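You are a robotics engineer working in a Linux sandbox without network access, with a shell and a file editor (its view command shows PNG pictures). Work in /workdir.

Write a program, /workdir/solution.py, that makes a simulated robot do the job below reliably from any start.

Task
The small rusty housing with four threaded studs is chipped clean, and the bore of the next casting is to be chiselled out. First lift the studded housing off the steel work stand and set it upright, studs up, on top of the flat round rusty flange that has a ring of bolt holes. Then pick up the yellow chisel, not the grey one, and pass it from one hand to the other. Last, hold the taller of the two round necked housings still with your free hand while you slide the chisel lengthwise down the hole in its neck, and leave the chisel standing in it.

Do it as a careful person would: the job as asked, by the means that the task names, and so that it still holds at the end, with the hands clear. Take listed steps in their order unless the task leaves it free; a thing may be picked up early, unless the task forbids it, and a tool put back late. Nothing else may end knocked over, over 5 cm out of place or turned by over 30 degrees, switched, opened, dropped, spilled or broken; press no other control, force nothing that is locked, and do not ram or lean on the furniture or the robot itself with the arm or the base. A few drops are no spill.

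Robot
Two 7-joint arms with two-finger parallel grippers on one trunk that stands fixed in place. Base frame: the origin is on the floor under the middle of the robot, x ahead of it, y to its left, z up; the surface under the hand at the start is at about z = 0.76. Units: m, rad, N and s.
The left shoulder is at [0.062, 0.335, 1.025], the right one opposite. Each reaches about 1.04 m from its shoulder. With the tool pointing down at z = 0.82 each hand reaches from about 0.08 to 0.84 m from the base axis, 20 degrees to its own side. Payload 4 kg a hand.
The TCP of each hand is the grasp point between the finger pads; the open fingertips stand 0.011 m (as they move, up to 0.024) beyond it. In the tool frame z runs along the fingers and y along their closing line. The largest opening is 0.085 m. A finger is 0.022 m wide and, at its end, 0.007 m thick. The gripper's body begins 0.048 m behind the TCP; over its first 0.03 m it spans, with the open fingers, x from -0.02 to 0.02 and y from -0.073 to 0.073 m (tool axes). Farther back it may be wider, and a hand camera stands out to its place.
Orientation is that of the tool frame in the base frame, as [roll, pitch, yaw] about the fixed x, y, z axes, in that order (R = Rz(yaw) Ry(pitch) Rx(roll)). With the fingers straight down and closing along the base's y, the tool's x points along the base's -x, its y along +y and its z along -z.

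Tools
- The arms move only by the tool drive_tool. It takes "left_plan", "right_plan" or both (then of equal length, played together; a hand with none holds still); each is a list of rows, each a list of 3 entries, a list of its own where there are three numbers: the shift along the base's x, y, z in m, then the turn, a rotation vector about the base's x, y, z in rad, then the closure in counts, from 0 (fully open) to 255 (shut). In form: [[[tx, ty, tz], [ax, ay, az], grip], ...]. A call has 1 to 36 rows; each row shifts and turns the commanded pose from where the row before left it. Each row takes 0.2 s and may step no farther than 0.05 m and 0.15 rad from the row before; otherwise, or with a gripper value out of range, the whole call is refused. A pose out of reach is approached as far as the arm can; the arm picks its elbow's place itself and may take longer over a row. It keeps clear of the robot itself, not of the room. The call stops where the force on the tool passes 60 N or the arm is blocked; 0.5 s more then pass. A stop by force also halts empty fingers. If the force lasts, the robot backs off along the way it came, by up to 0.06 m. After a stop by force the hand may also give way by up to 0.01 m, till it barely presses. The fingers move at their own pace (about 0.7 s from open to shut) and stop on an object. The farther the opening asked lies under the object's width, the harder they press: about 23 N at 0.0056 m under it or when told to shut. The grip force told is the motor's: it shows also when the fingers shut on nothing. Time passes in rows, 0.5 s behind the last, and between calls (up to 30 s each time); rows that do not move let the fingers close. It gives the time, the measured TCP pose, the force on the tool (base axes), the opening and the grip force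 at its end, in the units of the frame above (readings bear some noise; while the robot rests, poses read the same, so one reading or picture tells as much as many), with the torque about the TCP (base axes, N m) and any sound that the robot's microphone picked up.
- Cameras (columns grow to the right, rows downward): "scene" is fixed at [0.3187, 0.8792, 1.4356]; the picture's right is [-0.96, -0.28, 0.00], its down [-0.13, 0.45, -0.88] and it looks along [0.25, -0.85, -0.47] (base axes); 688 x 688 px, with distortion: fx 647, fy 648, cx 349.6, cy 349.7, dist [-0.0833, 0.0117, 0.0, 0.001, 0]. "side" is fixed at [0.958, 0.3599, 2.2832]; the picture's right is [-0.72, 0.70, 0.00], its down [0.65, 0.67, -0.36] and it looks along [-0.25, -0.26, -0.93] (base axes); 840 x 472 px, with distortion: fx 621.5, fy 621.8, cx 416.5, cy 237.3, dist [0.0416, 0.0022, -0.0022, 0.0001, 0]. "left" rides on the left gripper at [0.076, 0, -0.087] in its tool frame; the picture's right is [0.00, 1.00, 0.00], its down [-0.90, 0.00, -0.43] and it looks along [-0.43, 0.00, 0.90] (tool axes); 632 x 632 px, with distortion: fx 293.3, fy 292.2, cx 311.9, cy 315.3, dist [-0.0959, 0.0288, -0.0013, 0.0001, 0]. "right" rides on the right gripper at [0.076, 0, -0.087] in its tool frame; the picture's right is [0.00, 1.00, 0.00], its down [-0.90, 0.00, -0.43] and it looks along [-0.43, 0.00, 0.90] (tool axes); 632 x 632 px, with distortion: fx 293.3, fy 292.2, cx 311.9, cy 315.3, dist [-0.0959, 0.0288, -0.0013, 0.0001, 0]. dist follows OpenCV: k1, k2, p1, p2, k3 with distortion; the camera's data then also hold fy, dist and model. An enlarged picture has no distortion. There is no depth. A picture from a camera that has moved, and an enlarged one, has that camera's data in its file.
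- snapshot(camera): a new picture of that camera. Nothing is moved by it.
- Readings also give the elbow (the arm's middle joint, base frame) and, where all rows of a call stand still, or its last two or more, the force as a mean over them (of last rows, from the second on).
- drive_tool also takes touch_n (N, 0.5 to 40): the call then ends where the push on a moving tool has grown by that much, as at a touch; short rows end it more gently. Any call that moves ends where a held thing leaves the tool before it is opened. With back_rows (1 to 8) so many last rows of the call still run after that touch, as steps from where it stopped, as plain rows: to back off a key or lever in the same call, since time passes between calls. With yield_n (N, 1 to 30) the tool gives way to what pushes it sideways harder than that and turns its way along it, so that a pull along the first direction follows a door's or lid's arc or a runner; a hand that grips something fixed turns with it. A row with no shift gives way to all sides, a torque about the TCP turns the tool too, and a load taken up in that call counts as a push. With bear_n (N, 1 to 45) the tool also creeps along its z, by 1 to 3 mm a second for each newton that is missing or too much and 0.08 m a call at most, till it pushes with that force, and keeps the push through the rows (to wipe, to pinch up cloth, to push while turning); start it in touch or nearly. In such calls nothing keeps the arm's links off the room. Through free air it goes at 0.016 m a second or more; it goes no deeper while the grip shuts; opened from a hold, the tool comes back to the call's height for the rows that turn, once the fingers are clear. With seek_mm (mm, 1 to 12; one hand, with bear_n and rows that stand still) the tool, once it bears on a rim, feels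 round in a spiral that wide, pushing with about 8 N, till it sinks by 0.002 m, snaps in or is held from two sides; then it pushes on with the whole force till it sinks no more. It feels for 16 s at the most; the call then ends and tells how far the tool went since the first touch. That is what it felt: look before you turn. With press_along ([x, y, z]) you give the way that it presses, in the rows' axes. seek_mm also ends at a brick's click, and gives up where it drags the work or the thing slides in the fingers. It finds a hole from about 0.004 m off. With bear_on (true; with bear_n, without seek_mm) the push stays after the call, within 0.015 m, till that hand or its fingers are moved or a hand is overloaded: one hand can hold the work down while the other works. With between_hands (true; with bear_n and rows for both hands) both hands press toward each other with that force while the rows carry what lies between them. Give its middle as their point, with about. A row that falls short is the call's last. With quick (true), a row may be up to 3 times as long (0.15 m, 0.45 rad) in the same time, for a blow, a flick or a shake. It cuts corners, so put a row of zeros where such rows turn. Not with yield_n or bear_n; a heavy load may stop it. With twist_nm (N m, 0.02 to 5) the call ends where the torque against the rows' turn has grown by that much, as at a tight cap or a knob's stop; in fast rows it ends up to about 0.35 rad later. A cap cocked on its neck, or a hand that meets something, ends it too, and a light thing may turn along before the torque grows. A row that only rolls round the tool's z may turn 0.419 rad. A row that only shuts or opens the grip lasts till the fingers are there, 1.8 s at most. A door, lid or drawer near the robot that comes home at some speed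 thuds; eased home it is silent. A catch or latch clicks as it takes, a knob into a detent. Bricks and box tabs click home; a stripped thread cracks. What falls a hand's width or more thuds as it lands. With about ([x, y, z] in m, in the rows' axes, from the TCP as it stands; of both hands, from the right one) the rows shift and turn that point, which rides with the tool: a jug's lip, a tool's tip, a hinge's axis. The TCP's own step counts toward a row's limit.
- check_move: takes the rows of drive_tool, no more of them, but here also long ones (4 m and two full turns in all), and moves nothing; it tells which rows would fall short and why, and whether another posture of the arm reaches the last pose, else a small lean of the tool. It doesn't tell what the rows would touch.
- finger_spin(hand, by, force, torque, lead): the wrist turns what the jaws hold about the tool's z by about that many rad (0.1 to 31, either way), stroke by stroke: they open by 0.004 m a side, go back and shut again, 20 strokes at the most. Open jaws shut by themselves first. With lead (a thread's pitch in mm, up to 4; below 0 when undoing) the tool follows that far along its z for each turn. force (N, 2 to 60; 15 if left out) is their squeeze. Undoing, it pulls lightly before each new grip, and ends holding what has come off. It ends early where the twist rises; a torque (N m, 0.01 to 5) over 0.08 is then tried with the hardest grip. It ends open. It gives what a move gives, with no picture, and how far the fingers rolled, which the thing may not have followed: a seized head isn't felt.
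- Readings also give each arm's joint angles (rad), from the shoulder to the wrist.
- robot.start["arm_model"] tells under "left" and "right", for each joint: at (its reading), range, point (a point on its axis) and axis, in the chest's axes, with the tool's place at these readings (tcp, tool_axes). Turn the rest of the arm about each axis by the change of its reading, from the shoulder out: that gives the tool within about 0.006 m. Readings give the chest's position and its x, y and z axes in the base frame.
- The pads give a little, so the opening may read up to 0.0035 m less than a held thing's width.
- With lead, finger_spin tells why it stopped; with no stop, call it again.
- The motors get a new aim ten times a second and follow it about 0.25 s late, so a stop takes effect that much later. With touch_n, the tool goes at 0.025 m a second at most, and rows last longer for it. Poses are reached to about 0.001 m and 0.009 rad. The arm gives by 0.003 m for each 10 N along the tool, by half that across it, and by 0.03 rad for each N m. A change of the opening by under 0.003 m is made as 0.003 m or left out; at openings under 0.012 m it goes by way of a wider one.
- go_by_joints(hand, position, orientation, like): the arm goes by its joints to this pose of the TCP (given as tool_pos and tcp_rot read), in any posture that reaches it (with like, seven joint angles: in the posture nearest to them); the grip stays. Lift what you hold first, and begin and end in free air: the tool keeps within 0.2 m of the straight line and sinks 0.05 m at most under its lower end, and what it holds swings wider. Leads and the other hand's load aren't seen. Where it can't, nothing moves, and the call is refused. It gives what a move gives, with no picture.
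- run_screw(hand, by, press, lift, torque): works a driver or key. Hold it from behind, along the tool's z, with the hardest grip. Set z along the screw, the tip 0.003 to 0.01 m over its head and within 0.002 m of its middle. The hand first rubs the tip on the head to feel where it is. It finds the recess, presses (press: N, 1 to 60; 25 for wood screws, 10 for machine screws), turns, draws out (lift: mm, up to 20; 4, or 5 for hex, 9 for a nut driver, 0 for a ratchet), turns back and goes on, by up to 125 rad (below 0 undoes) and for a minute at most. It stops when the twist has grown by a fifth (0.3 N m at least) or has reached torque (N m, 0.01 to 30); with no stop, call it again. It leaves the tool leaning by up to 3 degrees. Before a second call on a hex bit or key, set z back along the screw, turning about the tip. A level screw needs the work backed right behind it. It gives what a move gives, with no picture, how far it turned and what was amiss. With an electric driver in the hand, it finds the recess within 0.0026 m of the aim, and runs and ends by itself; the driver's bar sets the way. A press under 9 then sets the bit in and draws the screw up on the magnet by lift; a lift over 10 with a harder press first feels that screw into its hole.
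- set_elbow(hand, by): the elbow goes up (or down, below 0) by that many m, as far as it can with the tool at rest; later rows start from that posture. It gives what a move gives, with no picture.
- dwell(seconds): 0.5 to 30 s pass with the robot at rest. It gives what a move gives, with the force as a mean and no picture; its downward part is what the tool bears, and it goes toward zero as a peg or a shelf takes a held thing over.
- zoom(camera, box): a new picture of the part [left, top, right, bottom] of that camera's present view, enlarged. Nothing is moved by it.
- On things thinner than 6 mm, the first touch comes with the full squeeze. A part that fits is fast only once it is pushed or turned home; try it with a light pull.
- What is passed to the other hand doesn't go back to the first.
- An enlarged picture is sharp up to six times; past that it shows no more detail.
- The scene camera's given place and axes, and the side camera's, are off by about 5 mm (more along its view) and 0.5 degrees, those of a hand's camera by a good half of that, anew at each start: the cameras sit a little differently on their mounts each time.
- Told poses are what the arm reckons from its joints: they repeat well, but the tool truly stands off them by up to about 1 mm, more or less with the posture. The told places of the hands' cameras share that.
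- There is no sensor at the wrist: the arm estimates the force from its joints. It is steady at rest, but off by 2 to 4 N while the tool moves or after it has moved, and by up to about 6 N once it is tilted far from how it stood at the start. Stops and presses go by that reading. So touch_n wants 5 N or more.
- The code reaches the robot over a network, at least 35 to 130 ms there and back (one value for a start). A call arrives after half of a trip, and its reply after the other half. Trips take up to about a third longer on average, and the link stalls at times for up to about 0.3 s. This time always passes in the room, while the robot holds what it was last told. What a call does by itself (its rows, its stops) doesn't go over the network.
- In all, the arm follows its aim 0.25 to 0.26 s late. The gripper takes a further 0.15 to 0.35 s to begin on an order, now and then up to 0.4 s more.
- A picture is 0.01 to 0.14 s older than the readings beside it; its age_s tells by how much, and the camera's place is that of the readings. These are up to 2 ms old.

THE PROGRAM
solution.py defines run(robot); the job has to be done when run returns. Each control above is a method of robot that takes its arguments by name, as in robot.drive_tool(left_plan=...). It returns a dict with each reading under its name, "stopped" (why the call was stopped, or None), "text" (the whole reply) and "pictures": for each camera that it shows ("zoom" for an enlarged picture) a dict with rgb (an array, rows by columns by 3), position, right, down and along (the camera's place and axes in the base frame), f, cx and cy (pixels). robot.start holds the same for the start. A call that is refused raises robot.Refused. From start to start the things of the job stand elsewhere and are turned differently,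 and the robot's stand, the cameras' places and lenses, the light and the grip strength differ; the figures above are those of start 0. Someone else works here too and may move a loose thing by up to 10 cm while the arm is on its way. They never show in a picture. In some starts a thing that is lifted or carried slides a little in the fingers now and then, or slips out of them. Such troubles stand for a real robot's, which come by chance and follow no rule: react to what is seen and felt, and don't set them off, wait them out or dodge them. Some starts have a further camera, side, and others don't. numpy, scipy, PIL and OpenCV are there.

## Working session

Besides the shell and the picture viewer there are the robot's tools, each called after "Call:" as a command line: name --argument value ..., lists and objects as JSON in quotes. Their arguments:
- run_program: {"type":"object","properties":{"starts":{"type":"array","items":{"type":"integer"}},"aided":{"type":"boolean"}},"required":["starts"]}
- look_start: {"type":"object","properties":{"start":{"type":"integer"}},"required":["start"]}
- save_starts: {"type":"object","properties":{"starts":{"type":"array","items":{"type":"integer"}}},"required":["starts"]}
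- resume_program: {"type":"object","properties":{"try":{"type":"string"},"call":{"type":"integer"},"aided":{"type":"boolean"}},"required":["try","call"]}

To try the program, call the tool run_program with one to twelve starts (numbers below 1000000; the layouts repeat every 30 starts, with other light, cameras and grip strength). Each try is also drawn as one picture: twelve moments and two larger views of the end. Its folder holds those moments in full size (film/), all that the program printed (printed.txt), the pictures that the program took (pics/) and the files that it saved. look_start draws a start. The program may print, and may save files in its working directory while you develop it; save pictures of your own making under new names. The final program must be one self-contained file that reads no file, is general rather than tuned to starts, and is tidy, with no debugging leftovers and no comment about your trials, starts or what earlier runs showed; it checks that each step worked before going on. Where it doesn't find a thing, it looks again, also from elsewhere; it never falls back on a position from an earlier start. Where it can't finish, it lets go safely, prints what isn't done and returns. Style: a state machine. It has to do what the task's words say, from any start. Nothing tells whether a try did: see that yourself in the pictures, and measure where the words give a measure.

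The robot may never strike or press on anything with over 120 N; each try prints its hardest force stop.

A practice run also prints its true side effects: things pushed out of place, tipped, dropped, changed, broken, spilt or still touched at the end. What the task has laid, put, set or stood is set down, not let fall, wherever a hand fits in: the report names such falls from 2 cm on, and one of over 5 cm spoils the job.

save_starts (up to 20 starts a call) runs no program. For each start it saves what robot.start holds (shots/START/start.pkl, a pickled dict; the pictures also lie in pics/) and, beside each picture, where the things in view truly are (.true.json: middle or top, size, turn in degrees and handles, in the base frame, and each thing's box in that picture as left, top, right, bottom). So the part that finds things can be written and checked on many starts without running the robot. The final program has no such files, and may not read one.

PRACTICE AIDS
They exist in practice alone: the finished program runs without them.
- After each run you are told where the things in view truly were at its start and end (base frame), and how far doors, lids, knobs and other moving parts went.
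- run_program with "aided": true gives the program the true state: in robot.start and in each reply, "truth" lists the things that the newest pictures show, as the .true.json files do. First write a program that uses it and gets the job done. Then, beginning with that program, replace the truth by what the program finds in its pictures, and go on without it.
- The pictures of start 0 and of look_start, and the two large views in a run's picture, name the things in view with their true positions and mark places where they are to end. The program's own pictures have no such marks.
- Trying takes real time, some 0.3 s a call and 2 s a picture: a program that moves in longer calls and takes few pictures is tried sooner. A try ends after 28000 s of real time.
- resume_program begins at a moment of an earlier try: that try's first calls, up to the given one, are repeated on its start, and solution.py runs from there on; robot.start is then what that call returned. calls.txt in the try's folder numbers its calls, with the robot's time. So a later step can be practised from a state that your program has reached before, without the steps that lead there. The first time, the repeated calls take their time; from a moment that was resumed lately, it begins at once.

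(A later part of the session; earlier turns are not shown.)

Call:
run_program --starts '[40000,41237,42474,43711,44948,46185,47422,48659,49896,51133]'

```text
start 40000: the program ran to its end; ended at 190 s after 92 calls; force stops 0; side effects: none; picture: runs/035_start40000/film.png
truly, at the start (base frame, m): studded suction housing middle [0.873, 0.053, 1.022], turned -87.0 degrees; adapter flange middle [0.693, -0.411, 0.775], turned -82.0 degrees; yellow cold chisel middle [0.454, -0.299, 0.771], turned 130.0 degrees; tall bearing housing middle [0.744, 0.363, 0.819], turned -65.0 degrees; tall housing bush top [0.744, 0.363, 0.76], turned -90.0 degrees
truly, at the end (base frame, m): studded suction housing middle [0.694, -0.41, 0.827], turned -150.0 degrees; adapter flange middle [0.693, -0.411, 0.775], turned -82.0 degrees; yellow cold chisel middle [0.737, 0.358, 0.857], turned 44.0 degrees; tall bearing housing middle [0.742, 0.363, 0.819], turned -67.0 degrees; tall housing bush top [0.742, 0.363, 0.76], turned -92.0 degrees; scale flake middle [0.806, 0.182, 0.967], turned -70.0 degrees; short bearing housing middle [0.605, 0.411, 0.794], turned -43.0 degrees; scale flake middle [0.848, 0.188, 0.967], turned 20.0 degrees; steel work stand middle [0.87, 0.092, 0.892], turned -75.0 degrees; rust flake middle [0.551, 0.669, 0.762], turned 103.0 degrees; rust flake middle [1.013, 0.314, 0.762], turned 87.0 degrees
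truly, parts that move: lattice gate turns from 32 (shut) to -35 (open) degrees: 0 at the start, 0 to 0 on the way, 0 at the end; slatted gate leaf turns from 0 (shut) to 170 (open) degrees: 0 at the start, 0 to 0 on the way, 0 at the end
The job is done.

start 41237: the program ran to its end; ended at 515 s after 222 calls; force stops 0; side effects: none; picture: runs/035_start41237/film.png
truly, at the start (base frame, m): studded suction housing middle [0.872, 0.003, 1.022], turned -87.0 degrees; adapter flange middle [0.693, -0.461, 0.775], turned -82.0 degrees; yellow cold chisel middle [0.505, -0.431, 0.771], turned 66.0 degrees; tall bearing housing middle [0.744, 0.314, 0.819], turned -65.0 degrees; tall housing bush top [0.744, 0.314, 0.76], turned -90.0 degrees
truly, at the end (base frame, m): studded suction housing middle [0.698, -0.459, 0.827], turned -153.0 degrees; adapter flange middle [0.693, -0.461, 0.775], turned -82.0 degrees; yellow cold chisel middle [0.739, 0.319, 0.858], turned -47.0 degrees; tall bearing housing middle [0.744, 0.313, 0.819], turned -65.0 degrees; short bearing housing middle [0.605, 0.361, 0.794], turned -43.0 degrees; scale flake middle [0.848, 0.138, 0.967], turned 20.0 degrees; steel work stand middle [0.87, 0.042, 0.892], turned -75.0 degrees; rust flake middle [0.551, 0.619, 0.762], turned 103.0 degrees; rust flake middle [0.672, 0.039, 0.761], turned 178.0 degrees; rust flake middle [0.714, 0.006, 0.761], turned -90.0 degrees; rust flake middle [0.681, -0.028, 0.761], turned -23.0 degrees; rust flake middle [0.637, -0.045, 0.761], turned -48.0 degrees; rust flake middle [0.672, -0.088, 0.761], turned 111.0 degrees; rust flake middle [1.013, 0.264, 0.762], turned 87.0 degrees
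truly, parts that move: lattice gate turns from 32 (shut) to -35 (open) degrees: 0 at the start, 0 to 0 on the way, 0 at the end; slatted gate leaf turns from 0 (shut) to 170 (open) degrees: 0 at the start, 0 to 0 on the way, 0 at the end
hold_casting: the chisel slipped out of the left hand
grip_chisel: the chisel slipped out of the left hand
raise_chisel: the chisel slipped out of the left hand
raise_chisel: the chisel slipped out of the left hand
grip_chisel: the chisel slipped out of the left hand
The job is done.

start 42474: the program ran to its end; ended at 201 s after 92 calls; force stops 0; side effects: none; picture: runs/035_start42474/film.png
truly, at the start (base frame, m): studded suction housing middle [0.873, 0.103, 1.022], turned -87.0 degrees; adapter flange middle [0.693, -0.361, 0.775], turned -82.0 degrees; yellow cold chisel middle [0.576, -0.165, 0.771], turned -137.0 degrees; tall bearing housing middle [0.744, 0.413, 0.819], turned -65.0 degrees; tall housing bush top [0.744, 0.413, 0.76], turned -90.0 degrees
truly, at the end (base frame, m): studded suction housing middle [0.695, -0.359, 0.827], turned -150.0 degrees; adapter flange middle [0.693, -0.361, 0.775], turned -82.0 degrees; yellow cold chisel middle [0.749, 0.415, 0.858], turned -137.0 degrees; tall bearing housing middle [0.742, 0.413, 0.819], turned -68.0 degrees; tall housing bush top [0.742, 0.413, 0.76], turned -93.0 degrees; scale flake middle [0.806, 0.232, 0.967], turned -70.0 degrees; scale flake middle [0.848, 0.238, 0.967], turned 20.0 degrees; short bearing housing middle [0.605, 0.461, 0.794], turned -43.0 degrees; steel work stand middle [0.87, 0.142, 0.892], turned -75.0 degrees; rust flake middle [0.551, 0.719, 0.762], turned 103.0 degrees; rust flake middle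 [0.737, 0.789, 0.762], turned -163.0 degrees; rust flake middle [1.013, 0.364, 0.762], turned 87.0 degrees
truly, parts that move: lattice gate turns from 32 (shut) to -35 (open) degrees: 0 at the start, 0 to 0 on the way, 0 at the end; slatted gate leaf turns from 0 (shut) to 170 (open) degrees: 0 at the start, 0 to 0 on the way, 0 at the end
The job is done.

start 43711: the program ran to its end; ended at 204 s after 92 calls; force stops 0; side effects: none; picture: runs/035_start43711/film.png
truly, at the start (base frame, m): studded suction housing middle [0.872, 0.053, 1.022], turned -87.0 degrees; adapter flange middle [0.693, -0.411, 0.775], turned -82.0 degrees; yellow cold chisel middle [0.465, -0.378, 0.771], turned -3.0 degrees; tall bearing housing middle [0.744, 0.364, 0.819], turned -65.0 degrees; tall housing bush top [0.744, 0.364, 0.76], turned -90.0 degrees
truly, at the end (base frame, m): studded suction housing middle [0.694, -0.409, 0.827], turned -150.0 degrees; adapter flange middle [0.693, -0.411, 0.775], turned -82.0 degrees; yellow cold chisel middle [0.748, 0.366, 0.858], turned -133.0 degrees; tall bearing housing middle [0.742, 0.363, 0.819], turned -66.0 degrees; tall housing bush top [0.742, 0.363, 0.76], turned -91.0 degrees; scale flake middle [0.806, 0.182, 0.967], turned -70.0 degrees; scale flake middle [0.848, 0.188, 0.967], turned 20.0 degrees; short bearing housing middle [0.605, 0.411, 0.794], turned -43.0 degrees; steel work stand middle [0.87, 0.092, 0.892], turned -75.0 degrees; rust flake middle [0.551, 0.669, 0.762], turned 103.0 degrees; rust flake middle [1.013, 0.314, 0.762], turned 87.0 degrees
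truly, parts that move: lattice gate turns from 32 (shut) to -35 (open) degrees: 0 at the start, 0 to 0 on the way, 0 at the end; slatted gate leaf turns from 0 (shut) to 170 (open) degrees: 0 at the start, 0 to 0 on the way, 0 at the end
The job is done.

start 44948: the program ran to its end; ended at 289 s after 131 calls; force stops 0; side effects: none; picture: runs/035_start44948/film.png
truly, at the start (base frame, m): studded suction housing middle [0.872, 0.053, 1.022], turned -87.0 degrees; adapter flange middle [0.693, -0.411, 0.775], turned -82.0 degrees; yellow cold chisel middle [0.493, -0.124, 0.771], turned 1.0 degrees; tall bearing housing middle [0.744, 0.364, 0.819], turned -65.0 degrees; tall housing bush top [0.744, 0.364, 0.76], turned -90.0 degrees
truly, at the end (base frame, m): studded suction housing middle [0.696, -0.416, 0.827], turned -150.0 degrees; adapter flange middle [0.693, -0.411, 0.775], turned -82.0 degrees; yellow cold chisel middle [0.742, 0.364, 0.858], turned 46.0 degrees; tall bearing housing middle [0.742, 0.363, 0.819], turned -66.0 degrees; tall housing bush top [0.742, 0.363, 0.76], turned -91.0 degrees; scale flake middle [0.806, 0.182, 0.967], turned -70.0 degrees; scale flake middle [0.848, 0.188, 0.967], turned 20.0 degrees; short bearing housing middle [0.605, 0.411, 0.794], turned -43.0 degrees; steel work stand middle [0.87, 0.092, 0.892], turned -75.0 degrees; rust flake middle [0.551, 0.669, 0.762], turned 103.0 degrees; rust flake middle [1.013, 0.314, 0.762], turned 87.0 degrees
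truly, parts that move: lattice gate turns from 32 (shut) to -35 (open) degrees: 0 at the start, 0 to 0 on the way, 0 at the end; slatted gate leaf turns from 0 (shut) to 170 (open) degrees: 0 at the start, 0 to 0 on the way, 0 at the end
raise_chisel: the chisel slipped out of the right hand
raise_chisel: the chisel slipped out of the right hand
The job is done.

start 46185: the program ran to its end; ended at 209 s after 93 calls; force stops 0; side effects: none; picture: runs/035_start46185/film.png
truly, at the start (base frame, m): studded suction housing middle [0.873, 0.103, 1.022], turned -87.0 degrees; adapter flange middle [0.693, -0.361, 0.775], turned -82.0 degrees; yellow cold chisel middle [0.634, -0.106, 0.771], turned -72.0 degrees; tall bearing housing middle [0.744, 0.413, 0.819], turned -65.0 degrees; tall housing bush top [0.744, 0.413, 0.76], turned -90.0 degrees
truly, at the end (base frame, m): studded suction housing middle [0.693, -0.36, 0.827], turned -150.0 degrees; adapter flange middle [0.693, -0.361, 0.775], turned -82.0 degrees; yellow cold chisel middle [0.739, 0.407, 0.858], turned 48.0 degrees; tall bearing housing middle [0.743, 0.413, 0.819], turned -67.0 degrees; tall housing bush top [0.743, 0.413, 0.76], turned -92.0 degrees; scale flake middle [0.806, 0.232, 0.967], turned -70.0 degrees; scale flake middle [0.848, 0.238, 0.967], turned 20.0 degrees; short bearing housing middle [0.605, 0.461, 0.794], turned -43.0 degrees; steel work stand middle [0.87, 0.142, 0.892], turned -75.0 degrees; rust flake middle [0.551, 0.719, 0.762], turned 103.0 degrees; rust flake middle [1.013, 0.364, 0.762], turned 87.0 degrees
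truly, parts that move: lattice gate turns from 32 (shut) to -35 (open) degrees: 0 at the start, 0 to 0 on the way, 0 at the end; slatted gate leaf turns from 0 (shut) to 170 (open) degrees: 0 at the start, 0 to 0 on the way, 0 at the end
The job is done.

start 47422: the program ran to its end; ended at 407 s after 167 calls; force stops 0; side effects: none; picture: runs/035_start47422/film.png
truly, at the start (base frame, m): studded suction housing middle [0.873, 0.053, 1.022], turned -87.0 degrees; adapter flange middle [0.693, -0.411, 0.775], turned -82.0 degrees; yellow cold chisel middle [0.456, -0.136, 0.771], turned 48.0 degrees; tall bearing housing middle [0.744, 0.363, 0.819], turned -65.0 degrees; tall housing bush top [0.744, 0.363, 0.76], turned -90.0 degrees
truly, at the end (base frame, m): studded suction housing middle [0.696, -0.409, 0.827], turned -150.0 degrees; adapter flange middle [0.693, -0.411, 0.775], turned -82.0 degrees; yellow cold chisel middle [0.741, 0.371, 0.858], turned -45.0 degrees; tall bearing housing middle [0.746, 0.365, 0.819], turned -68.0 degrees; tall housing bush top [0.746, 0.365, 0.76], turned -93.0 degrees; short bearing housing middle [0.605, 0.411, 0.794], turned -43.0 degrees; scale flake middle [0.806, 0.182, 0.967], turned -70.0 degrees; scale flake middle [0.848, 0.188, 0.967], turned 20.0 degrees; steel work stand middle [0.87, 0.092, 0.892], turned -75.0 degrees; rust flake middle [0.672, 0.089, 0.761], turned 178.0 degrees; rust flake middle [1.013, 0.314, 0.762], turned 87.0 degrees
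truly, parts that move: lattice gate turns from 32 (shut) to -35 (open) degrees: 0 at the start, 0 to 0 on the way, 0 at the end; slatted gate leaf turns from 0 (shut) to 170 (open) degrees: 0 at the start, 0 to 0 on the way, 0 at the end
hold_casting: the chisel slipped out of the left hand
grip_chisel: the chisel slipped out of the left hand
The job is done.

start 48659: the program ran to its end; ended at 230 s after 107 calls; force stops 0; side effects: none; picture: runs/035_start48659/film.png
truly, at the start (base frame, m): studded suction housing middle [0.872, 0.103, 1.022], turned -87.0 degrees; adapter flange middle [0.693, -0.361, 0.775], turned -82.0 degrees; yellow cold chisel middle [0.505, 0.076, 0.771], turned -31.0 degrees; tall bearing housing middle [0.744, 0.414, 0.819], turned -65.0 degrees; tall housing bush top [0.744, 0.414, 0.76], turned -90.0 degrees
truly, at the end (base frame, m): studded suction housing middle [0.695, -0.358, 0.827], turned -150.0 degrees; adapter flange middle [0.693, -0.361, 0.775], turned -82.0 degrees; yellow cold chisel middle [0.736, 0.413, 0.858], turned 3.0 degrees; tall bearing housing middle [0.743, 0.412, 0.819], turned -69.0 degrees; tall housing bush top [0.743, 0.412, 0.76], turned -94.0 degrees; scale flake middle [0.806, 0.232, 0.967], turned -70.0 degrees; scale flake middle [0.848, 0.238, 0.967], turned 20.0 degrees; short bearing housing middle [0.605, 0.461, 0.794], turned -43.0 degrees; steel work stand middle [0.87, 0.142, 0.892], turned -75.0 degrees; rust flake middle [0.551, 0.719, 0.762], turned 103.0 degrees; rust flake middle [1.013, 0.364, 0.762], turned 87.0 degrees
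truly, parts that move: lattice gate turns from 32 (shut) to -35 (open) degrees: 0 at the start, 0 to 0 on the way, 0 at the end; slatted gate leaf turns from 0 (shut) to 170 (open) degrees: 0 at the start, 0 to 0 on the way, 0 at the end
The job is done.

start 49896: the program ran to its end; ended at 265 s after 128 calls; force stops 0; side effects: none; picture: runs/035_start49896/film.png
truly, at the start (base frame, m): studded suction housing middle [0.872, 0.003, 1.022], turned -87.0 degrees; adapter flange middle [0.693, -0.461, 0.775], turned -82.0 degrees; yellow cold chisel middle [0.537, -0.222, 0.771], turned 179.0 degrees; tall bearing housing middle [0.744, 0.313, 0.819], turned -65.0 degrees; tall housing bush top [0.744, 0.313, 0.76], turned -90.0 degrees
truly, at the end (base frame, m): studded suction housing middle [0.693, -0.46, 0.827], turned -148.0 degrees; adapter flange middle [0.693, -0.461, 0.775], turned -82.0 degrees; yellow cold chisel middle [0.735, 0.313, 0.857], turned -1.0 degrees; tall bearing housing middle [0.742, 0.313, 0.819], turned -65.0 degrees; scale flake middle [0.806, 0.132, 0.967], turned -70.0 degrees; short bearing housing middle [0.605, 0.361, 0.794], turned -43.0 degrees; scale flake middle [0.848, 0.138, 0.967], turned 20.0 degrees; steel work stand middle [0.87, 0.042, 0.892], turned -75.0 degrees; rust flake middle [0.551, 0.619, 0.762], turned 103.0 degrees; rust flake middle [1.013, 0.264, 0.762], turned 87.0 degrees
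truly, parts that move: lattice gate turns from 32 (shut) to -35 (open) degrees: 0 at the start, 0 to 0 on the way, 0 at the end; slatted gate leaf turns from 0 (shut) to 170 (open) degrees: 0 at the start, 0 to 0 on the way, 0 at the end
raise_chisel: the chisel slipped out of the right hand
The job is done.

start 51133: the program ran to its end; ended at 425 s after 199 calls; force stops 0; side effects: none; picture: runs/035_start51133/film.png
truly, at the start (base frame, m): studded suction housing middle [0.872, 0.003, 1.022], turned -87.0 degrees; adapter flange middle [0.693, -0.461, 0.775], turned -82.0 degrees; yellow cold chisel middle [0.444, -0.368, 0.771], turned -62.0 degrees; tall bearing housing middle [0.744, 0.313, 0.819], turned -65.0 degrees; tall housing bush top [0.744, 0.313, 0.76], turned -90.0 degrees
truly, at the end (base frame, m): studded suction housing middle [0.7, -0.457, 0.827], turned -146.0 degrees; adapter flange middle [0.693, -0.461, 0.775], turned -82.0 degrees; yellow cold chisel middle [0.753, 0.319, 0.857], turned 177.0 degrees; tall bearing housing middle [0.747, 0.315, 0.819], turned -65.0 degrees; tall housing bush top [0.747, 0.315, 0.76], turned -90.0 degrees; short bearing housing middle [0.605, 0.361, 0.794], turned -43.0 degrees; scale flake middle [0.806, 0.132, 0.967], turned -70.0 degrees; scale flake middle [0.848, 0.138, 0.967], turned 20.0 degrees; steel work stand middle [0.87, 0.042, 0.892], turned -75.0 degrees; rust flake middle [0.551, 0.619, 0.762], turned 103.0 degrees; rust flake middle [1.013, 0.264, 0.762], turned 87.0 degrees
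truly, parts that move: lattice gate turns from 32 (shut) to -35 (open) degrees: 0 at the start, 0 to 0 on the way, 0 at the end; slatted gate leaf turns from 0 (shut) to 170 (open) degrees: 0 at the start, 0 to 0 on the way, 0 at the end
hold_casting: the chisel slipped out of the left hand
raise_chisel: the chisel slipped out of the left hand
raise_chisel: the chisel slipped out of the left hand
grip_chisel: the chisel slipped out of the left hand
grip_chisel: the chisel slipped out of the left hand
The job is done.
```

Call:
run_program --starts '[52370,53607,54844,56081,57318,58555,59792,61029,62266,63503]'

```text
start 52370: the program ran to its end; ended at 204 s after 93 calls; force stops 0; side effects: none; picture: runs/036_start52370/film.png
truly, at the start (base frame, m): studded suction housing middle [0.873, 0.103, 1.022], turned -87.0 degrees; adapter flange middle [0.693, -0.361, 0.775], turned -82.0 degrees; yellow cold chisel middle [0.46, 0.032, 0.771], turned -43.0 degrees; tall bearing housing middle [0.744, 0.413, 0.819], turned -65.0 degrees; tall housing bush top [0.744, 0.413, 0.76], turned -90.0 degrees
truly, at the end (base frame, m): studded suction housing middle [0.697, -0.359, 0.827], turned -148.0 degrees; adapter flange middle [0.693, -0.361, 0.775], turned -82.0 degrees; yellow cold chisel middle [0.738, 0.407, 0.858], turned 46.0 degrees; tall bearing housing middle [0.742, 0.413, 0.819], turned -68.0 degrees; tall housing bush top [0.742, 0.413, 0.76], turned -93.0 degrees; scale flake middle [0.806, 0.232, 0.967], turned -70.0 degrees; scale flake middle [0.848, 0.238, 0.967], turned 20.0 degrees; short bearing housing middle [0.605, 0.461, 0.794], turned -43.0 degrees; steel work stand middle [0.87, 0.142, 0.892], turned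 -75.0 degrees; rust flake middle [0.551, 0.719, 0.762], turned 103.0 degrees; rust flake middle [1.013, 0.364, 0.762], turned 87.0 degrees
truly, parts that move: lattice gate turns from 32 (shut) to -35 (open) degrees: 0 at the start, 0 to 0 on the way, 0 at the end; slatted gate leaf turns from 0 (shut) to 170 (open) degrees: 0 at the start, 0 to 0 on the way, 0 at the end
The job is done.

start 53607: the program ran to its end; ended at 204 s after 92 calls; force stops 0; side effects: none; picture: runs/036_start53607/film.png
truly, at the start (base frame, m): studded suction housing middle [0.873, 0.103, 1.022], turned -87.0 degrees; adapter flange middle [0.693, -0.361, 0.775], turned -82.0 degrees; yellow cold chisel middle [0.506, -0.208, 0.771], turned 84.0 degrees; tall bearing housing middle [0.744, 0.413, 0.819], turned -65.0 degrees; tall housing bush top [0.744, 0.413, 0.76], turned -90.0 degrees
truly, at the end (base frame, m): studded suction housing middle [0.697, -0.362, 0.827], turned -148.0 degrees; adapter flange middle [0.693, -0.361, 0.775], turned -82.0 degrees; yellow cold chisel middle [0.748, 0.416, 0.858], turned -132.0 degrees; tall bearing housing middle [0.742, 0.412, 0.819], turned -68.0 degrees; tall housing bush top [0.742, 0.412, 0.76], turned -93.0 degrees; scale flake middle [0.806, 0.232, 0.967], turned -70.0 degrees; scale flake middle [0.848, 0.238, 0.967], turned 20.0 degrees; short bearing housing middle [0.605, 0.461, 0.794], turned -43.0 degrees; steel work stand middle [0.87, 0.142, 0.892], turned -75.0 degrees; rust flake middle [0.551, 0.719, 0.762], turned 103.0 degrees; rust flake middle [1.013, 0.364, 0.762], turned 87.0 degrees
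truly, parts that move: lattice gate turns from 32 (shut) to -35 (open) degrees: 0 at the start, 0 to 0 on the way, 0 at the end; slatted gate leaf turns from 0 (shut) to 170 (open) degrees: 0 at the start, 0 to 0 on the way, 0 at the end
The job is done.

start 54844: the program ran to its end; ended at 248 s after 125 calls; force stops 0; side effects: none; picture: runs/036_start54844/film.png
truly, at the start (base frame, m): studded suction housing middle [0.872, 0.003, 1.022], turned -87.0 degrees; adapter flange middle [0.693, -0.461, 0.775], turned -82.0 degrees; yellow cold chisel middle [0.564, -0.242, 0.771], turned 172.0 degrees; tall bearing housing middle [0.744, 0.313, 0.819], turned -65.0 degrees; tall housing bush top [0.744, 0.313, 0.76], turned -90.0 degrees
truly, at the end (base frame, m): studded suction housing middle [0.69, -0.47, 0.827], turned -140.0 degrees; adapter flange middle [0.693, -0.461, 0.775], turned -82.0 degrees; yellow cold chisel middle [0.739, 0.307, 0.858], turned 43.0 degrees; tall bearing housing middle [0.742, 0.314, 0.819], turned -65.0 degrees; tall housing bush top [0.742, 0.314, 0.76], turned -90.0 degrees; scale flake middle [0.806, 0.132, 0.967], turned -70.0 degrees; short bearing housing middle [0.605, 0.361, 0.794], turned -43.0 degrees; scale flake middle [0.848, 0.138, 0.967], turned 20.0 degrees; steel work stand middle [0.87, 0.042, 0.892], turned -75.0 degrees; rust flake middle [0.551, 0.619, 0.762], turned 103.0 degrees; rust flake middle [1.013, 0.264, 0.762], turned 87.0 degrees
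truly, parts that move: lattice gate turns from 32 (shut) to -35 (open) degrees: 0 at the start, 0 to 0 on the way, 0 at the end; slatted gate leaf turns from 0 (shut) to 170 (open) degrees: 0 at the start, 0 to 0 on the way, 0 at the end
grip_chisel: the chisel slipped out of the right hand
The job is done.

start 56081: the program ran to its end; ended at 198 s after 92 calls; force stops 0; side effects: none; picture: runs/036_start56081/film.png
truly, at the start (base frame, m): studded suction housing middle [0.872, 0.053, 1.022], turned -87.0 degrees; adapter flange middle [0.693, -0.411, 0.775], turned -82.0 degrees; yellow cold chisel middle [0.505, -0.192, 0.771], turned 102.0 degrees; tall bearing housing middle [0.744, 0.364, 0.819], turned -65.0 degrees; tall housing bush top [0.744, 0.364, 0.76], turned -90.0 degrees
truly, at the end (base frame, m): studded suction housing middle [0.699, -0.41, 0.827], turned -148.0 degrees; adapter flange middle [0.693, -0.411, 0.775], turned -82.0 degrees; yellow cold chisel middle [0.737, 0.358, 0.857], turned 43.0 degrees; tall bearing housing middle [0.742, 0.363, 0.819], turned -69.0 degrees; tall housing bush top [0.742, 0.363, 0.76], turned -94.0 degrees; scale flake middle [0.806, 0.182, 0.967], turned -70.0 degrees; scale flake middle [0.848, 0.188, 0.967], turned 20.0 degrees; short bearing housing middle [0.605, 0.411, 0.794], turned -43.0 degrees; steel work stand middle [0.87, 0.092, 0.892], turned -75.0 degrees; rust flake middle [0.551, 0.669, 0.762], turned 103.0 degrees; rust flake middle [1.013, 0.314, 0.762], turned 87.0 degrees
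truly, parts that move: lattice gate turns from 32 (shut) to -35 (open) degrees: 0 at the start, 0 to 0 on the way, 0 at the end; slatted gate leaf turns from 0 (shut) to 170 (open) degrees: 0 at the start, 0 to 0 on the way, 0 at the end
The job is done.

start 57318: the program ran to its end; ended at 394 s after 184 calls; force stops 0; side effects: none; picture: runs/036_start57318/film.png
truly, at the start (base frame, m): studded suction housing middle [0.922, 0.053, 1.022], turned -87.0 degrees; adapter flange middle [0.743, -0.411, 0.775], turned -82.0 degrees; yellow cold chisel middle [0.596, -0.052, 0.771], turned 141.0 degrees; tall bearing housing middle [0.794, 0.364, 0.819], turned -65.0 degrees; tall housing bush top [0.794, 0.364, 0.76], turned -90.0 degrees
truly, at the end (base frame, m): studded suction housing middle [0.751, -0.412, 0.827], turned -147.0 degrees; adapter flange middle [0.743, -0.411, 0.775], turned -82.0 degrees; yellow cold chisel middle [0.793, 0.363, 0.858], turned 132.0 degrees; tall bearing housing middle [0.795, 0.363, 0.819], turned -66.0 degrees; tall housing bush top [0.795, 0.363, 0.76], turned -91.0 degrees; short bearing housing middle [0.655, 0.411, 0.794], turned -43.0 degrees; steel work stand middle [0.92, 0.092, 0.892], turned -75.0 degrees; rust flake middle [0.722, 0.089, 0.761], turned 178.0 degrees; rust flake middle [0.601, 0.669, 0.762], turned 103.0 degrees; rust flake middle [1.063, 0.314, 0.762], turned 87.0 degrees
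truly, parts that move: lattice gate turns from 32 (shut) to -35 (open) degrees: 0 at the start, 0 to 0 on the way, 0 at the end; slatted gate leaf turns from 0 (shut) to 170 (open) degrees: 0 at the start, 0 to 0 on the way, 0 at the end
raise_chisel: the chisel slipped out of the right hand
hold_casting: the chisel slipped out of the left hand
grip_chisel: the chisel slipped out of the left hand
raise_chisel: the chisel slipped out of the left hand
The job is done.

start 58555: the program ran to its end; ended at 205 s after 92 calls; force stops 0; side effects: none; picture: runs/036_start58555/film.png
truly, at the start (base frame, m): studded suction housing middle [0.873, 0.103, 1.022], turned -87.0 degrees; adapter flange middle [0.693, -0.361, 0.775], turned -82.0 degrees; yellow cold chisel middle [0.427, -0.159, 0.771], turned -67.0 degrees; tall bearing housing middle [0.744, 0.413, 0.819], turned -65.0 degrees; tall housing bush top [0.744, 0.413, 0.76], turned -90.0 degrees; scale flake middle [0.806, 0.232, 0.967], turned -70.0 degrees
truly, at the end (base frame, m): studded suction housing middle [0.693, -0.37, 0.827], turned -147.0 degrees; adapter flange middle [0.693, -0.361, 0.775], turned -82.0 degrees; yellow cold chisel middle [0.738, 0.407, 0.857], turned 46.0 degrees; tall bearing housing middle [0.741, 0.413, 0.819], turned -69.0 degrees; tall housing bush top [0.741, 0.413, 0.76], turned -94.0 degrees; scale flake middle [0.806, 0.232, 0.967], turned -70.0 degrees; scale flake middle [0.848, 0.238, 0.967], turned 20.0 degrees; short bearing housing middle [0.605, 0.461, 0.794], turned -43.0 degrees; steel work stand middle [0.87, 0.142, 0.892], turned -75.0 degrees; rust flake middle [0.551, 0.719, 0.762], turned 103.0 degrees; rust flake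 middle [1.013, 0.364, 0.762], turned 87.0 degrees
truly, parts that move: lattice gate turns from 32 (shut) to -35 (open) degrees: 0 at the start, 0 to 0 on the way, 0 at the end; slatted gate leaf turns from 0 (shut) to 170 (open) degrees: 0 at the start, 0 to 0 on the way, 0 at the end
The job is done.

start 59792: the program ran to its end; ended at 197 s after 92 calls; force stops 0; side effects: none; picture: runs/036_start59792/film.png
truly, at the start (base frame, m): studded suction housing middle [0.872, 0.003, 1.022], turned -87.0 degrees; adapter flange middle [0.693, -0.461, 0.775], turned -82.0 degrees; yellow cold chisel middle [0.493, -0.44, 0.771], turned 176.0 degrees; tall bearing housing middle [0.744, 0.313, 0.819], turned -65.0 degrees; tall housing bush top [0.744, 0.313, 0.76], turned -90.0 degrees
truly, at the end (base frame, m): studded suction housing middle [0.695, -0.46, 0.827], turned -151.0 degrees; adapter flange middle [0.693, -0.461, 0.775], turned -82.0 degrees; yellow cold chisel middle [0.749, 0.315, 0.858], turned -137.0 degrees; tall bearing housing middle [0.742, 0.313, 0.819], turned -65.0 degrees; scale flake middle [0.806, 0.132, 0.967], turned -70.0 degrees; short bearing housing middle [0.605, 0.361, 0.794], turned -43.0 degrees; scale flake middle [0.848, 0.138, 0.967], turned 20.0 degrees; steel work stand middle [0.87, 0.042, 0.892], turned -75.0 degrees; rust flake middle [0.551, 0.619, 0.762], turned 103.0 degrees; rust flake middle [1.013, 0.264, 0.762], turned 87.0 degrees
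truly, parts that move: lattice gate turns from 32 (shut) to -35 (open) degrees: 0 at the start, 0 to 0 on the way, 0 at the end; slatted gate leaf turns from 0 (shut) to 170 (open) degrees: 0 at the start, 0 to 0 on the way, 0 at the end
The job is done.

start 61029: the program ran to its end; ended at 440 s after 224 calls; force stops 0; side effects: none; picture: runs/036_start61029/film.png
truly, at the start (base frame, m): studded suction housing middle [0.922, 0.003, 1.022], turned -87.0 degrees; adapter flange middle [0.743, -0.461, 0.775], turned -82.0 degrees; yellow cold chisel middle [0.635, -0.084, 0.771], turned 104.0 degrees; tall bearing housing middle [0.794, 0.313, 0.819], turned -65.0 degrees; tall housing bush top [0.794, 0.313, 0.76], turned -90.0 degrees
truly, at the end (base frame, m): studded suction housing middle [0.749, -0.463, 0.827], turned -145.0 degrees; adapter flange middle [0.743, -0.461, 0.775], turned -82.0 degrees; yellow cold chisel middle [0.785, 0.313, 0.857], turned -5.0 degrees; tall bearing housing middle [0.793, 0.313, 0.819], turned -62.0 degrees; tall housing bush top [0.793, 0.313, 0.76], turned -87.0 degrees; scale flake middle [0.856, 0.132, 0.967], turned -70.0 degrees; short bearing housing middle [0.655, 0.361, 0.794], turned -43.0 degrees; scale flake middle [0.898, 0.138, 0.967], turned 20.0 degrees; steel work stand middle [0.92, 0.042, 0.892], turned -75.0 degrees; rust flake middle [0.601, 0.619, 0.762], turned 103.0 degrees; rust flake middle [1.063, 0.264, 0.762], turned 87.0 degrees
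truly, parts that move: lattice gate turns from 32 (shut) to -35 (open) degrees: 0 at the start, 0 to 0 on the way, 0 at the end; slatted gate leaf turns from 0 (shut) to 170 (open) degrees: 0 at the start, 0 to 0 on the way, 0 at the end
raise_chisel: the chisel slipped out of the right hand
move_chisel_clear: the chisel slipped out of the right hand
grip_chisel: the chisel slipped out of the right hand
grip_chisel: the chisel slipped out of the right hand
grip_chisel: the chisel slipped out of the right hand
raise_chisel: the chisel slipped out of the right hand
The job is done.

start 62266: the program ran to its end; ended at 206 s after 92 calls; force stops 0; side effects: none; picture: runs/036_start62266/film.png
truly, at the start (base frame, m): studded suction housing middle [0.872, 0.003, 1.022], turned -87.0 degrees; adapter flange middle [0.693, -0.461, 0.775], turned -82.0 degrees; yellow cold chisel middle [0.458, -0.402, 0.771], turned -75.0 degrees; tall bearing housing middle [0.744, 0.313, 0.819], turned -65.0 degrees; tall housing bush top [0.744, 0.313, 0.76], turned -90.0 degrees
truly, at the end (base frame, m): studded suction housing middle [0.695, -0.459, 0.827], turned -150.0 degrees; adapter flange middle [0.693, -0.461, 0.775], turned -82.0 degrees; yellow cold chisel middle [0.747, 0.318, 0.858], turned -136.0 degrees; tall bearing housing middle [0.742, 0.312, 0.819], turned -65.0 degrees; scale flake middle [0.806, 0.132, 0.967], turned -70.0 degrees; short bearing housing middle [0.605, 0.361, 0.794], turned -43.0 degrees; scale flake middle [0.848, 0.138, 0.967], turned 20.0 degrees; steel work stand middle [0.87, 0.042, 0.892], turned -75.0 degrees; rust flake middle [0.551, 0.619, 0.762], turned 103.0 degrees; rust flake middle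 [1.013, 0.264, 0.762], turned 87.0 degrees
truly, parts that move: lattice gate turns from 32 (shut) to -35 (open) degrees: 0 at the start, 0 to 0 on the way, 0 at the end; slatted gate leaf turns from 0 (shut) to 170 (open) degrees: 0 at the start, 0 to 0 on the way, 0 at the end
The job is done.

start 63503: the program ran to its end; ended at 208 s after 92 calls; force stops 0; side effects: none; picture: runs/036_start63503/film.png
truly, at the start (base frame, m): studded suction housing middle [0.872, 0.003, 1.022], turned -87.0 degrees; adapter flange middle [0.693, -0.461, 0.775], turned -82.0 degrees; yellow cold chisel middle [0.534, -0.074, 0.771], turned 28.0 degrees; tall bearing housing middle [0.744, 0.313, 0.819], turned -65.0 degrees; tall housing bush top [0.744, 0.313, 0.76], turned -90.0 degrees; short bearing housing middle [0.605, 0.361, 0.794], turned -43.0 degrees
truly, at the end (base frame, m): studded suction housing middle [0.694, -0.46, 0.827], turned -150.0 degrees; adapter flange middle [0.693, -0.461, 0.775], turned -82.0 degrees; yellow cold chisel middle [0.74, 0.306, 0.858], turned 44.0 degrees; tall bearing housing middle [0.742, 0.314, 0.819], turned -65.0 degrees; tall housing bush top [0.742, 0.314, 0.76], turned -90.0 degrees; scale flake middle [0.806, 0.132, 0.967], turned -70.0 degrees; scale flake middle [0.848, 0.138, 0.967], turned 20.0 degrees; short bearing housing middle [0.605, 0.361, 0.794], turned -43.0 degrees; steel work stand middle [0.87, 0.042, 0.892], turned -75.0 degrees; rust flake middle [0.551, 0.619, 0.762], turned 103.0 degrees; rust flake middle [1.013, 0.264, 0.762], turned 87.0 degrees
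truly, parts that move: lattice gate turns from 32 (shut) to -35 (open) degrees: 0 at the start, 0 to 0 on the way, 0 at the end; slatted gate leaf turns from 0 (shut) to 170 (open) degrees: 0 at the start, 0 to 0 on the way, 0 at the end
The job is done.
```

Call:
run_program --starts '[64740,65977,67214,68451,69688,70925,72162,73399,74636,75873]'

```text
start 64740: the program ran to its end; ended at 209 s after 92 calls; force stops 0; side effects: none; picture: runs/037_start64740/film.png
truly, at the start (base frame, m): studded suction housing middle [0.873, 0.053, 1.022], turned -87.0 degrees; adapter flange middle [0.693, -0.411, 0.775], turned -82.0 degrees; yellow cold chisel middle [0.443, -0.293, 0.771], turned -104.0 degrees; tall bearing housing middle [0.744, 0.363, 0.819], turned -65.0 degrees; tall housing bush top [0.744, 0.363, 0.76], turned -90.0 degrees
truly, at the end (base frame, m): studded suction housing middle [0.692, -0.408, 0.827], turned -151.0 degrees; adapter flange middle [0.693, -0.411, 0.775], turned -82.0 degrees; yellow cold chisel middle [0.738, 0.358, 0.858], turned 45.0 degrees; tall bearing housing middle [0.742, 0.364, 0.819], turned -66.0 degrees; scale flake middle [0.806, 0.182, 0.967], turned -70.0 degrees; short bearing housing middle [0.605, 0.411, 0.794], turned -43.0 degrees; scale flake middle [0.848, 0.188, 0.967], turned 20.0 degrees; steel work stand middle [0.87, 0.092, 0.892], turned -75.0 degrees; rust flake middle [0.551, 0.669, 0.762], turned 103.0 degrees; rust flake middle [1.013, 0.314, 0.762], turned 87.0 degrees
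truly, parts that move: lattice gate turns from 32 (shut) to -35 (open) degrees: 0 at the start, 0 to 0 on the way, 0 at the end; slatted gate leaf turns from 0 (shut) to 170 (open) degrees: 0 at the start, 0 to 0 on the way, 0 at the end
The job is done.

start 65977: the program ran to its end; ended at 202 s after 92 calls; force stops 0; side effects: none; picture: runs/037_start65977/film.png
truly, at the start (base frame, m): studded suction housing middle [0.873, 0.103, 1.022], turned -87.0 degrees; adapter flange middle [0.693, -0.361, 0.775], turned -82.0 degrees; yellow cold chisel middle [0.425, -0.169, 0.771], turned -116.0 degrees; tall bearing housing middle [0.744, 0.413, 0.819], turned -65.0 degrees; tall housing bush top [0.744, 0.413, 0.76], turned -90.0 degrees; scale flake middle [0.806, 0.232, 0.967], turned -70.0 degrees
truly, at the end (base frame, m): studded suction housing middle [0.696, -0.359, 0.827], turned -150.0 degrees; adapter flange middle [0.693, -0.361, 0.775], turned -82.0 degrees; yellow cold chisel middle [0.738, 0.407, 0.857], turned 44.0 degrees; tall bearing housing middle [0.742, 0.412, 0.819], turned -68.0 degrees; tall housing bush top [0.742, 0.412, 0.76], turned -93.0 degrees; scale flake middle [0.806, 0.232, 0.967], turned -70.0 degrees; scale flake middle [0.848, 0.238, 0.967], turned 20.0 degrees; short bearing housing middle [0.605, 0.461, 0.794], turned -43.0 degrees; steel work stand middle [0.87, 0.142, 0.892], turned -75.0 degrees; rust flake middle [0.551, 0.719, 0.762], turned 103.0 degrees; rust flake middle [1.013, 0.364, 0.762], turned 87.0 degrees
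truly, parts that move: lattice gate turns from 32 (shut) to -35 (open) degrees: 0 at the start, 0 to 0 on the way, 0 at the end; slatted gate leaf turns from 0 (shut) to 170 (open) degrees: 0 at the start, 0 to 0 on the way, 0 at the end
The job is done.

start 67214: the program ran to its end; ended at 209 s after 92 calls; force stops 0; side effects: none; picture: runs/037_start67214/film.png
truly, at the start (base frame, m): studded suction housing middle [0.872, 0.053, 1.022], turned -87.0 degrees; adapter flange middle [0.693, -0.411, 0.775], turned -82.0 degrees; yellow cold chisel middle [0.451, -0.14, 0.771], turned -76.0 degrees; tall bearing housing middle [0.744, 0.364, 0.819], turned -65.0 degrees; tall housing bush top [0.744, 0.364, 0.76], turned -90.0 degrees
truly, at the end (base frame, m): studded suction housing middle [0.702, -0.409, 0.827], turned -141.0 degrees; adapter flange middle [0.693, -0.411, 0.775], turned -82.0 degrees; yellow cold chisel middle [0.748, 0.366, 0.858], turned -135.0 degrees; tall bearing housing middle [0.741, 0.363, 0.819], turned -66.0 degrees; scale flake middle [0.806, 0.182, 0.967], turned -70.0 degrees; short bearing housing middle [0.605, 0.411, 0.794], turned -43.0 degrees; scale flake middle [0.848, 0.188, 0.967], turned 20.0 degrees; steel work stand middle [0.87, 0.092, 0.892], turned -75.0 degrees; rust flake middle [0.551, 0.669, 0.762], turned 103.0 degrees; rust flake middle [1.013, 0.314, 0.762], turned 87.0 degrees
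truly, parts that move: lattice gate turns from 32 (shut) to -35 (open) degrees: 0 at the start, 0 to 0 on the way, 0 at the end; slatted gate leaf turns from 0 (shut) to 170 (open) degrees: 0 at the start, 0 to 0 on the way, 0 at the end
The job is done.

start 68451: the program ran to its end; ended at 322 s after 148 calls; force stops 0; side effects: none; picture: runs/037_start68451/film.png
truly, at the start (base frame, m): studded suction housing middle [0.873, 0.053, 1.022], turned -87.0 degrees; adapter flange middle [0.693, -0.411, 0.775], turned -82.0 degrees; yellow cold chisel middle [0.507, -0.259, 0.771], turned -1.0 degrees; tall bearing housing middle [0.744, 0.363, 0.819], turned -65.0 degrees; tall housing bush top [0.744, 0.363, 0.76], turned -90.0 degrees
truly, at the end (base frame, m): studded suction housing middle [0.695, -0.408, 0.827], turned -145.0 degrees; adapter flange middle [0.693, -0.411, 0.775], turned -82.0 degrees; yellow cold chisel middle [0.742, 0.37, 0.857], turned -87.0 degrees; tall bearing housing middle [0.742, 0.363, 0.819], turned -69.0 degrees; scale flake middle [0.806, 0.182, 0.967], turned -70.0 degrees; short bearing housing middle [0.605, 0.411, 0.794], turned -43.0 degrees; scale flake middle [0.848, 0.188, 0.967], turned 20.0 degrees; steel work stand middle [0.87, 0.092, 0.892], turned -75.0 degrees; rust flake middle [0.551, 0.669, 0.762], turned 103.0 degrees; rust flake middle [1.013, 0.314, 0.762], turned 87.0 degrees
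truly, parts that move: lattice gate turns from 32 (shut) to -35 (open) degrees: 0 at the start, 0 to 0 on the way, 0 at the end; slatted gate leaf turns from 0 (shut) to 170 (open) degrees: 0 at the start, 0 to 0 on the way, 0 at the end
grip_chisel: the chisel slipped out of the right hand
grip_chisel: the chisel slipped out of the right hand
raise_chisel: the chisel slipped out of the right hand
The job is done.

start 69688: the program ran to its end; ended at 226 s after 107 calls; force stops 0; side effects: none; picture: runs/037_start69688/film.png
truly, at the start (base frame, m): studded suction housing middle [0.873, 0.053, 1.022], turned -87.0 degrees; adapter flange middle [0.693, -0.411, 0.775], turned -82.0 degrees; yellow cold chisel middle [0.448, -0.291, 0.771], turned 91.0 degrees; tall bearing housing middle [0.744, 0.363, 0.819], turned -65.0 degrees; tall housing bush top [0.744, 0.363, 0.76], turned -90.0 degrees
truly, at the end (base frame, m): studded suction housing middle [0.694, -0.411, 0.827], turned -151.0 degrees; adapter flange middle [0.693, -0.411, 0.775], turned -82.0 degrees; yellow cold chisel middle [0.737, 0.357, 0.858], turned 44.0 degrees; tall bearing housing middle [0.742, 0.362, 0.819], turned -66.0 degrees; scale flake middle [0.806, 0.182, 0.967], turned -70.0 degrees; short bearing housing middle [0.605, 0.411, 0.794], turned -43.0 degrees; scale flake middle [0.848, 0.188, 0.967], turned 20.0 degrees; steel work stand middle [0.87, 0.092, 0.892], turned -75.0 degrees; rust flake middle [0.551, 0.669, 0.762], turned 103.0 degrees; rust flake middle [1.013, 0.314, 0.762], turned 87.0 degrees
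truly, parts that move: lattice gate turns from 32 (shut) to -35 (open) degrees: 0 at the start, 0 to 0 on the way, 0 at the end; slatted gate leaf turns from 0 (shut) to 170 (open) degrees: 0 at the start, 0 to 0 on the way, 0 at the end
The job is done.

start 70925: the program ran to its end; ended at 198 s after 92 calls; force stops 0; side effects: none; picture: runs/037_start70925/film.png
truly, at the start (base frame, m): studded suction housing middle [0.873, 0.053, 1.022], turned -87.0 degrees; adapter flange middle [0.693, -0.411, 0.775], turned -82.0 degrees; yellow cold chisel middle [0.512, -0.052, 0.771], turned 168.0 degrees; tall bearing housing middle [0.744, 0.363, 0.819], turned -65.0 degrees; tall housing bush top [0.744, 0.363, 0.76], turned -90.0 degrees
truly, at the end (base frame, m): studded suction housing middle [0.694, -0.411, 0.827], turned -150.0 degrees; adapter flange middle [0.693, -0.411, 0.775], turned -82.0 degrees; yellow cold chisel middle [0.738, 0.358, 0.857], turned 43.0 degrees; tall bearing housing middle [0.743, 0.363, 0.819], turned -66.0 degrees; tall housing bush top [0.743, 0.363, 0.76], turned -91.0 degrees; scale flake middle [0.806, 0.182, 0.967], turned -70.0 degrees; short bearing housing middle [0.605, 0.411, 0.794], turned -43.0 degrees; scale flake middle [0.848, 0.188, 0.967], turned 20.0 degrees; steel work stand middle [0.87, 0.092, 0.892], turned -75.0 degrees; rust flake middle [0.551, 0.669, 0.762], turned 103.0 degrees; rust flake middle [1.013, 0.314, 0.762], turned 87.0 degrees
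truly, parts that move: lattice gate turns from 32 (shut) to -35 (open) degrees: 0 at the start, 0 to 0 on the way, 0 at the end; slatted gate leaf turns from 0 (shut) to 170 (open) degrees: 0 at the start, 0 to 0 on the way, 0 at the end
The job is done.

start 72162: the program ran to its end; ended at 224 s after 106 calls; force stops 0; side effects: none; picture: runs/037_start72162/film.png
truly, at the start (base frame, m): studded suction housing middle [0.873, 0.053, 1.022], turned -87.0 degrees; adapter flange middle [0.693, -0.411, 0.775], turned -82.0 degrees; yellow cold chisel middle [0.512, 0.007, 0.771], turned 138.0 degrees; tall bearing housing middle [0.744, 0.363, 0.819], turned -65.0 degrees; tall housing bush top [0.744, 0.363, 0.76], turned -90.0 degrees
truly, at the end (base frame, m): studded suction housing middle [0.691, -0.419, 0.827], turned -150.0 degrees; adapter flange middle [0.693, -0.411, 0.775], turned -82.0 degrees; yellow cold chisel middle [0.739, 0.357, 0.858], turned 46.0 degrees; tall bearing housing middle [0.742, 0.363, 0.819], turned -66.0 degrees; tall housing bush top [0.742, 0.363, 0.76], turned -91.0 degrees; scale flake middle [0.806, 0.182, 0.967], turned -70.0 degrees; scale flake middle [0.848, 0.188, 0.967], turned 20.0 degrees; short bearing housing middle [0.605, 0.411, 0.794], turned -43.0 degrees; steel work stand middle [0.87, 0.092, 0.892], turned -75.0 degrees; rust flake middle [0.551, 0.669, 0.762], turned 103.0 degrees; rust flake middle [1.013, 0.314, 0.762], turned 87.0 degrees
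truly, parts that move: lattice gate turns from 32 (shut) to -35 (open) degrees: 0 at the start, 0 to 0 on the way, 0 at the end; slatted gate leaf turns from 0 (shut) to 170 (open) degrees: 0 at the start, 0 to 0 on the way, 0 at the end
The job is done.

start 73399: the program ran to its end; ended at 197 s after 92 calls; force stops 0; side effects: none; picture: runs/037_start73399/film.png
truly, at the start (base frame, m): studded suction housing middle [0.873, 0.053, 1.022], turned -87.0 degrees; adapter flange middle [0.693, -0.411, 0.775], turned -82.0 degrees; yellow cold chisel middle [0.537, -0.151, 0.771], turned 162.0 degrees; tall bearing housing middle [0.744, 0.363, 0.819], turned -65.0 degrees; tall housing bush top [0.744, 0.363, 0.76], turned -90.0 degrees
truly, at the end (base frame, m): studded suction housing middle [0.695, -0.41, 0.827], turned -150.0 degrees; adapter flange middle [0.693, -0.411, 0.775], turned -82.0 degrees; yellow cold chisel middle [0.739, 0.356, 0.858], turned 45.0 degrees; tall bearing housing middle [0.742, 0.363, 0.819], turned -68.0 degrees; scale flake middle [0.806, 0.182, 0.967], turned -70.0 degrees; short bearing housing middle [0.605, 0.411, 0.794], turned -43.0 degrees; scale flake middle [0.848, 0.188, 0.967], turned 20.0 degrees; steel work stand middle [0.87, 0.092, 0.892], turned -75.0 degrees; rust flake middle [0.551, 0.669, 0.762], turned 103.0 degrees; rust flake middle [1.013, 0.314, 0.762], turned 87.0 degrees
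truly, parts that move: lattice gate turns from 32 (shut) to -35 (open) degrees: 0 at the start, 0 to 0 on the way, 0 at the end; slatted gate leaf turns from 0 (shut) to 170 (open) degrees: 0 at the start, 0 to 0 on the way, 0 at the end
The job is done.

start 74636: the program ran to its end; ended at 198 s after 92 calls; force stops 0; side effects: none; picture: runs/037_start74636/film.png
truly, at the start (base frame, m): studded suction housing middle [0.873, 0.103, 1.022], turned -87.0 degrees; adapter flange middle [0.693, -0.361, 0.775], turned -82.0 degrees; yellow cold chisel middle [0.497, -0.126, 0.771], turned -141.0 degrees; tall bearing housing middle [0.744, 0.413, 0.819], turned -65.0 degrees; tall housing bush top [0.744, 0.413, 0.76], turned -90.0 degrees
truly, at the end (base frame, m): studded suction housing middle [0.694, -0.36, 0.827], turned -150.0 degrees; adapter flange middle [0.693, -0.361, 0.775], turned -82.0 degrees; yellow cold chisel middle [0.739, 0.407, 0.858], turned 48.0 degrees; tall bearing housing middle [0.741, 0.414, 0.819], turned -67.0 degrees; tall housing bush top [0.741, 0.414, 0.76], turned -92.0 degrees; scale flake middle [0.806, 0.232, 0.967], turned -70.0 degrees; short bearing housing middle [0.605, 0.461, 0.794], turned -43.0 degrees; scale flake middle [0.848, 0.238, 0.967], turned 20.0 degrees; steel work stand middle [0.87, 0.142, 0.892], turned -75.0 degrees; rust flake middle [0.551, 0.719, 0.762], turned 103.0 degrees; rust flake middle [1.013, 0.364, 0.762], turned 87.0 degrees
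truly, parts that move: lattice gate turns from 32 (shut) to -35 (open) degrees: 0 at the start, 0 to 0 on the way, 0 at the end; slatted gate leaf turns from 0 (shut) to 170 (open) degrees: 0 at the start, 0 to 0 on the way, 0 at the end
The job is done.

start 75873: the program ran to its end; ended at 352 s after 154 calls; force stops 0; side effects: none; picture: runs/037_start75873/film.png
truly, at the start (base frame, m): studded suction housing middle [0.872, 0.003, 1.022], turned -87.0 degrees; adapter flange middle [0.693, -0.461, 0.775], turned -82.0 degrees; yellow cold chisel middle [0.48, -0.324, 0.771], turned -7.0 degrees; tall bearing housing middle [0.744, 0.313, 0.819], turned -65.0 degrees; tall housing bush top [0.744, 0.313, 0.76], turned -90.0 degrees
truly, at the end (base frame, m): studded suction housing middle [0.703, -0.462, 0.827], turned -159.0 degrees; adapter flange middle [0.693, -0.461, 0.775], turned -82.0 degrees; yellow cold chisel middle [0.737, 0.309, 0.857], turned 41.0 degrees; tall bearing housing middle [0.742, 0.313, 0.819], turned -65.0 degrees; tall housing bush top [0.742, 0.313, 0.76], turned -90.0 degrees; scale flake middle [0.806, 0.132, 0.967], turned -70.0 degrees; short bearing housing middle [0.605, 0.361, 0.794], turned -43.0 degrees; scale flake middle [0.848, 0.138, 0.967], turned 20.0 degrees; steel work stand middle [0.87, 0.042, 0.892], turned -75.0 degrees; rust flake middle [0.551, 0.619, 0.762], turned 103.0 degrees; rust flake middle [1.013, 0.264, 0.762], turned 87.0 degrees
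truly, parts that move: lattice gate turns from 32 (shut) to -35 (open) degrees: 0 at the start, 0 to 0 on the way, 0 at the end; slatted gate leaf turns from 0 (shut) to 170 (open) degrees: 0 at the start, 0 to 0 on the way, 0 at the end
raise_chisel: the chisel slipped out of the right hand
grip_chisel: the chisel slipped out of the right hand
raise_chisel: the chisel slipped out of the right hand
The job is done.
```

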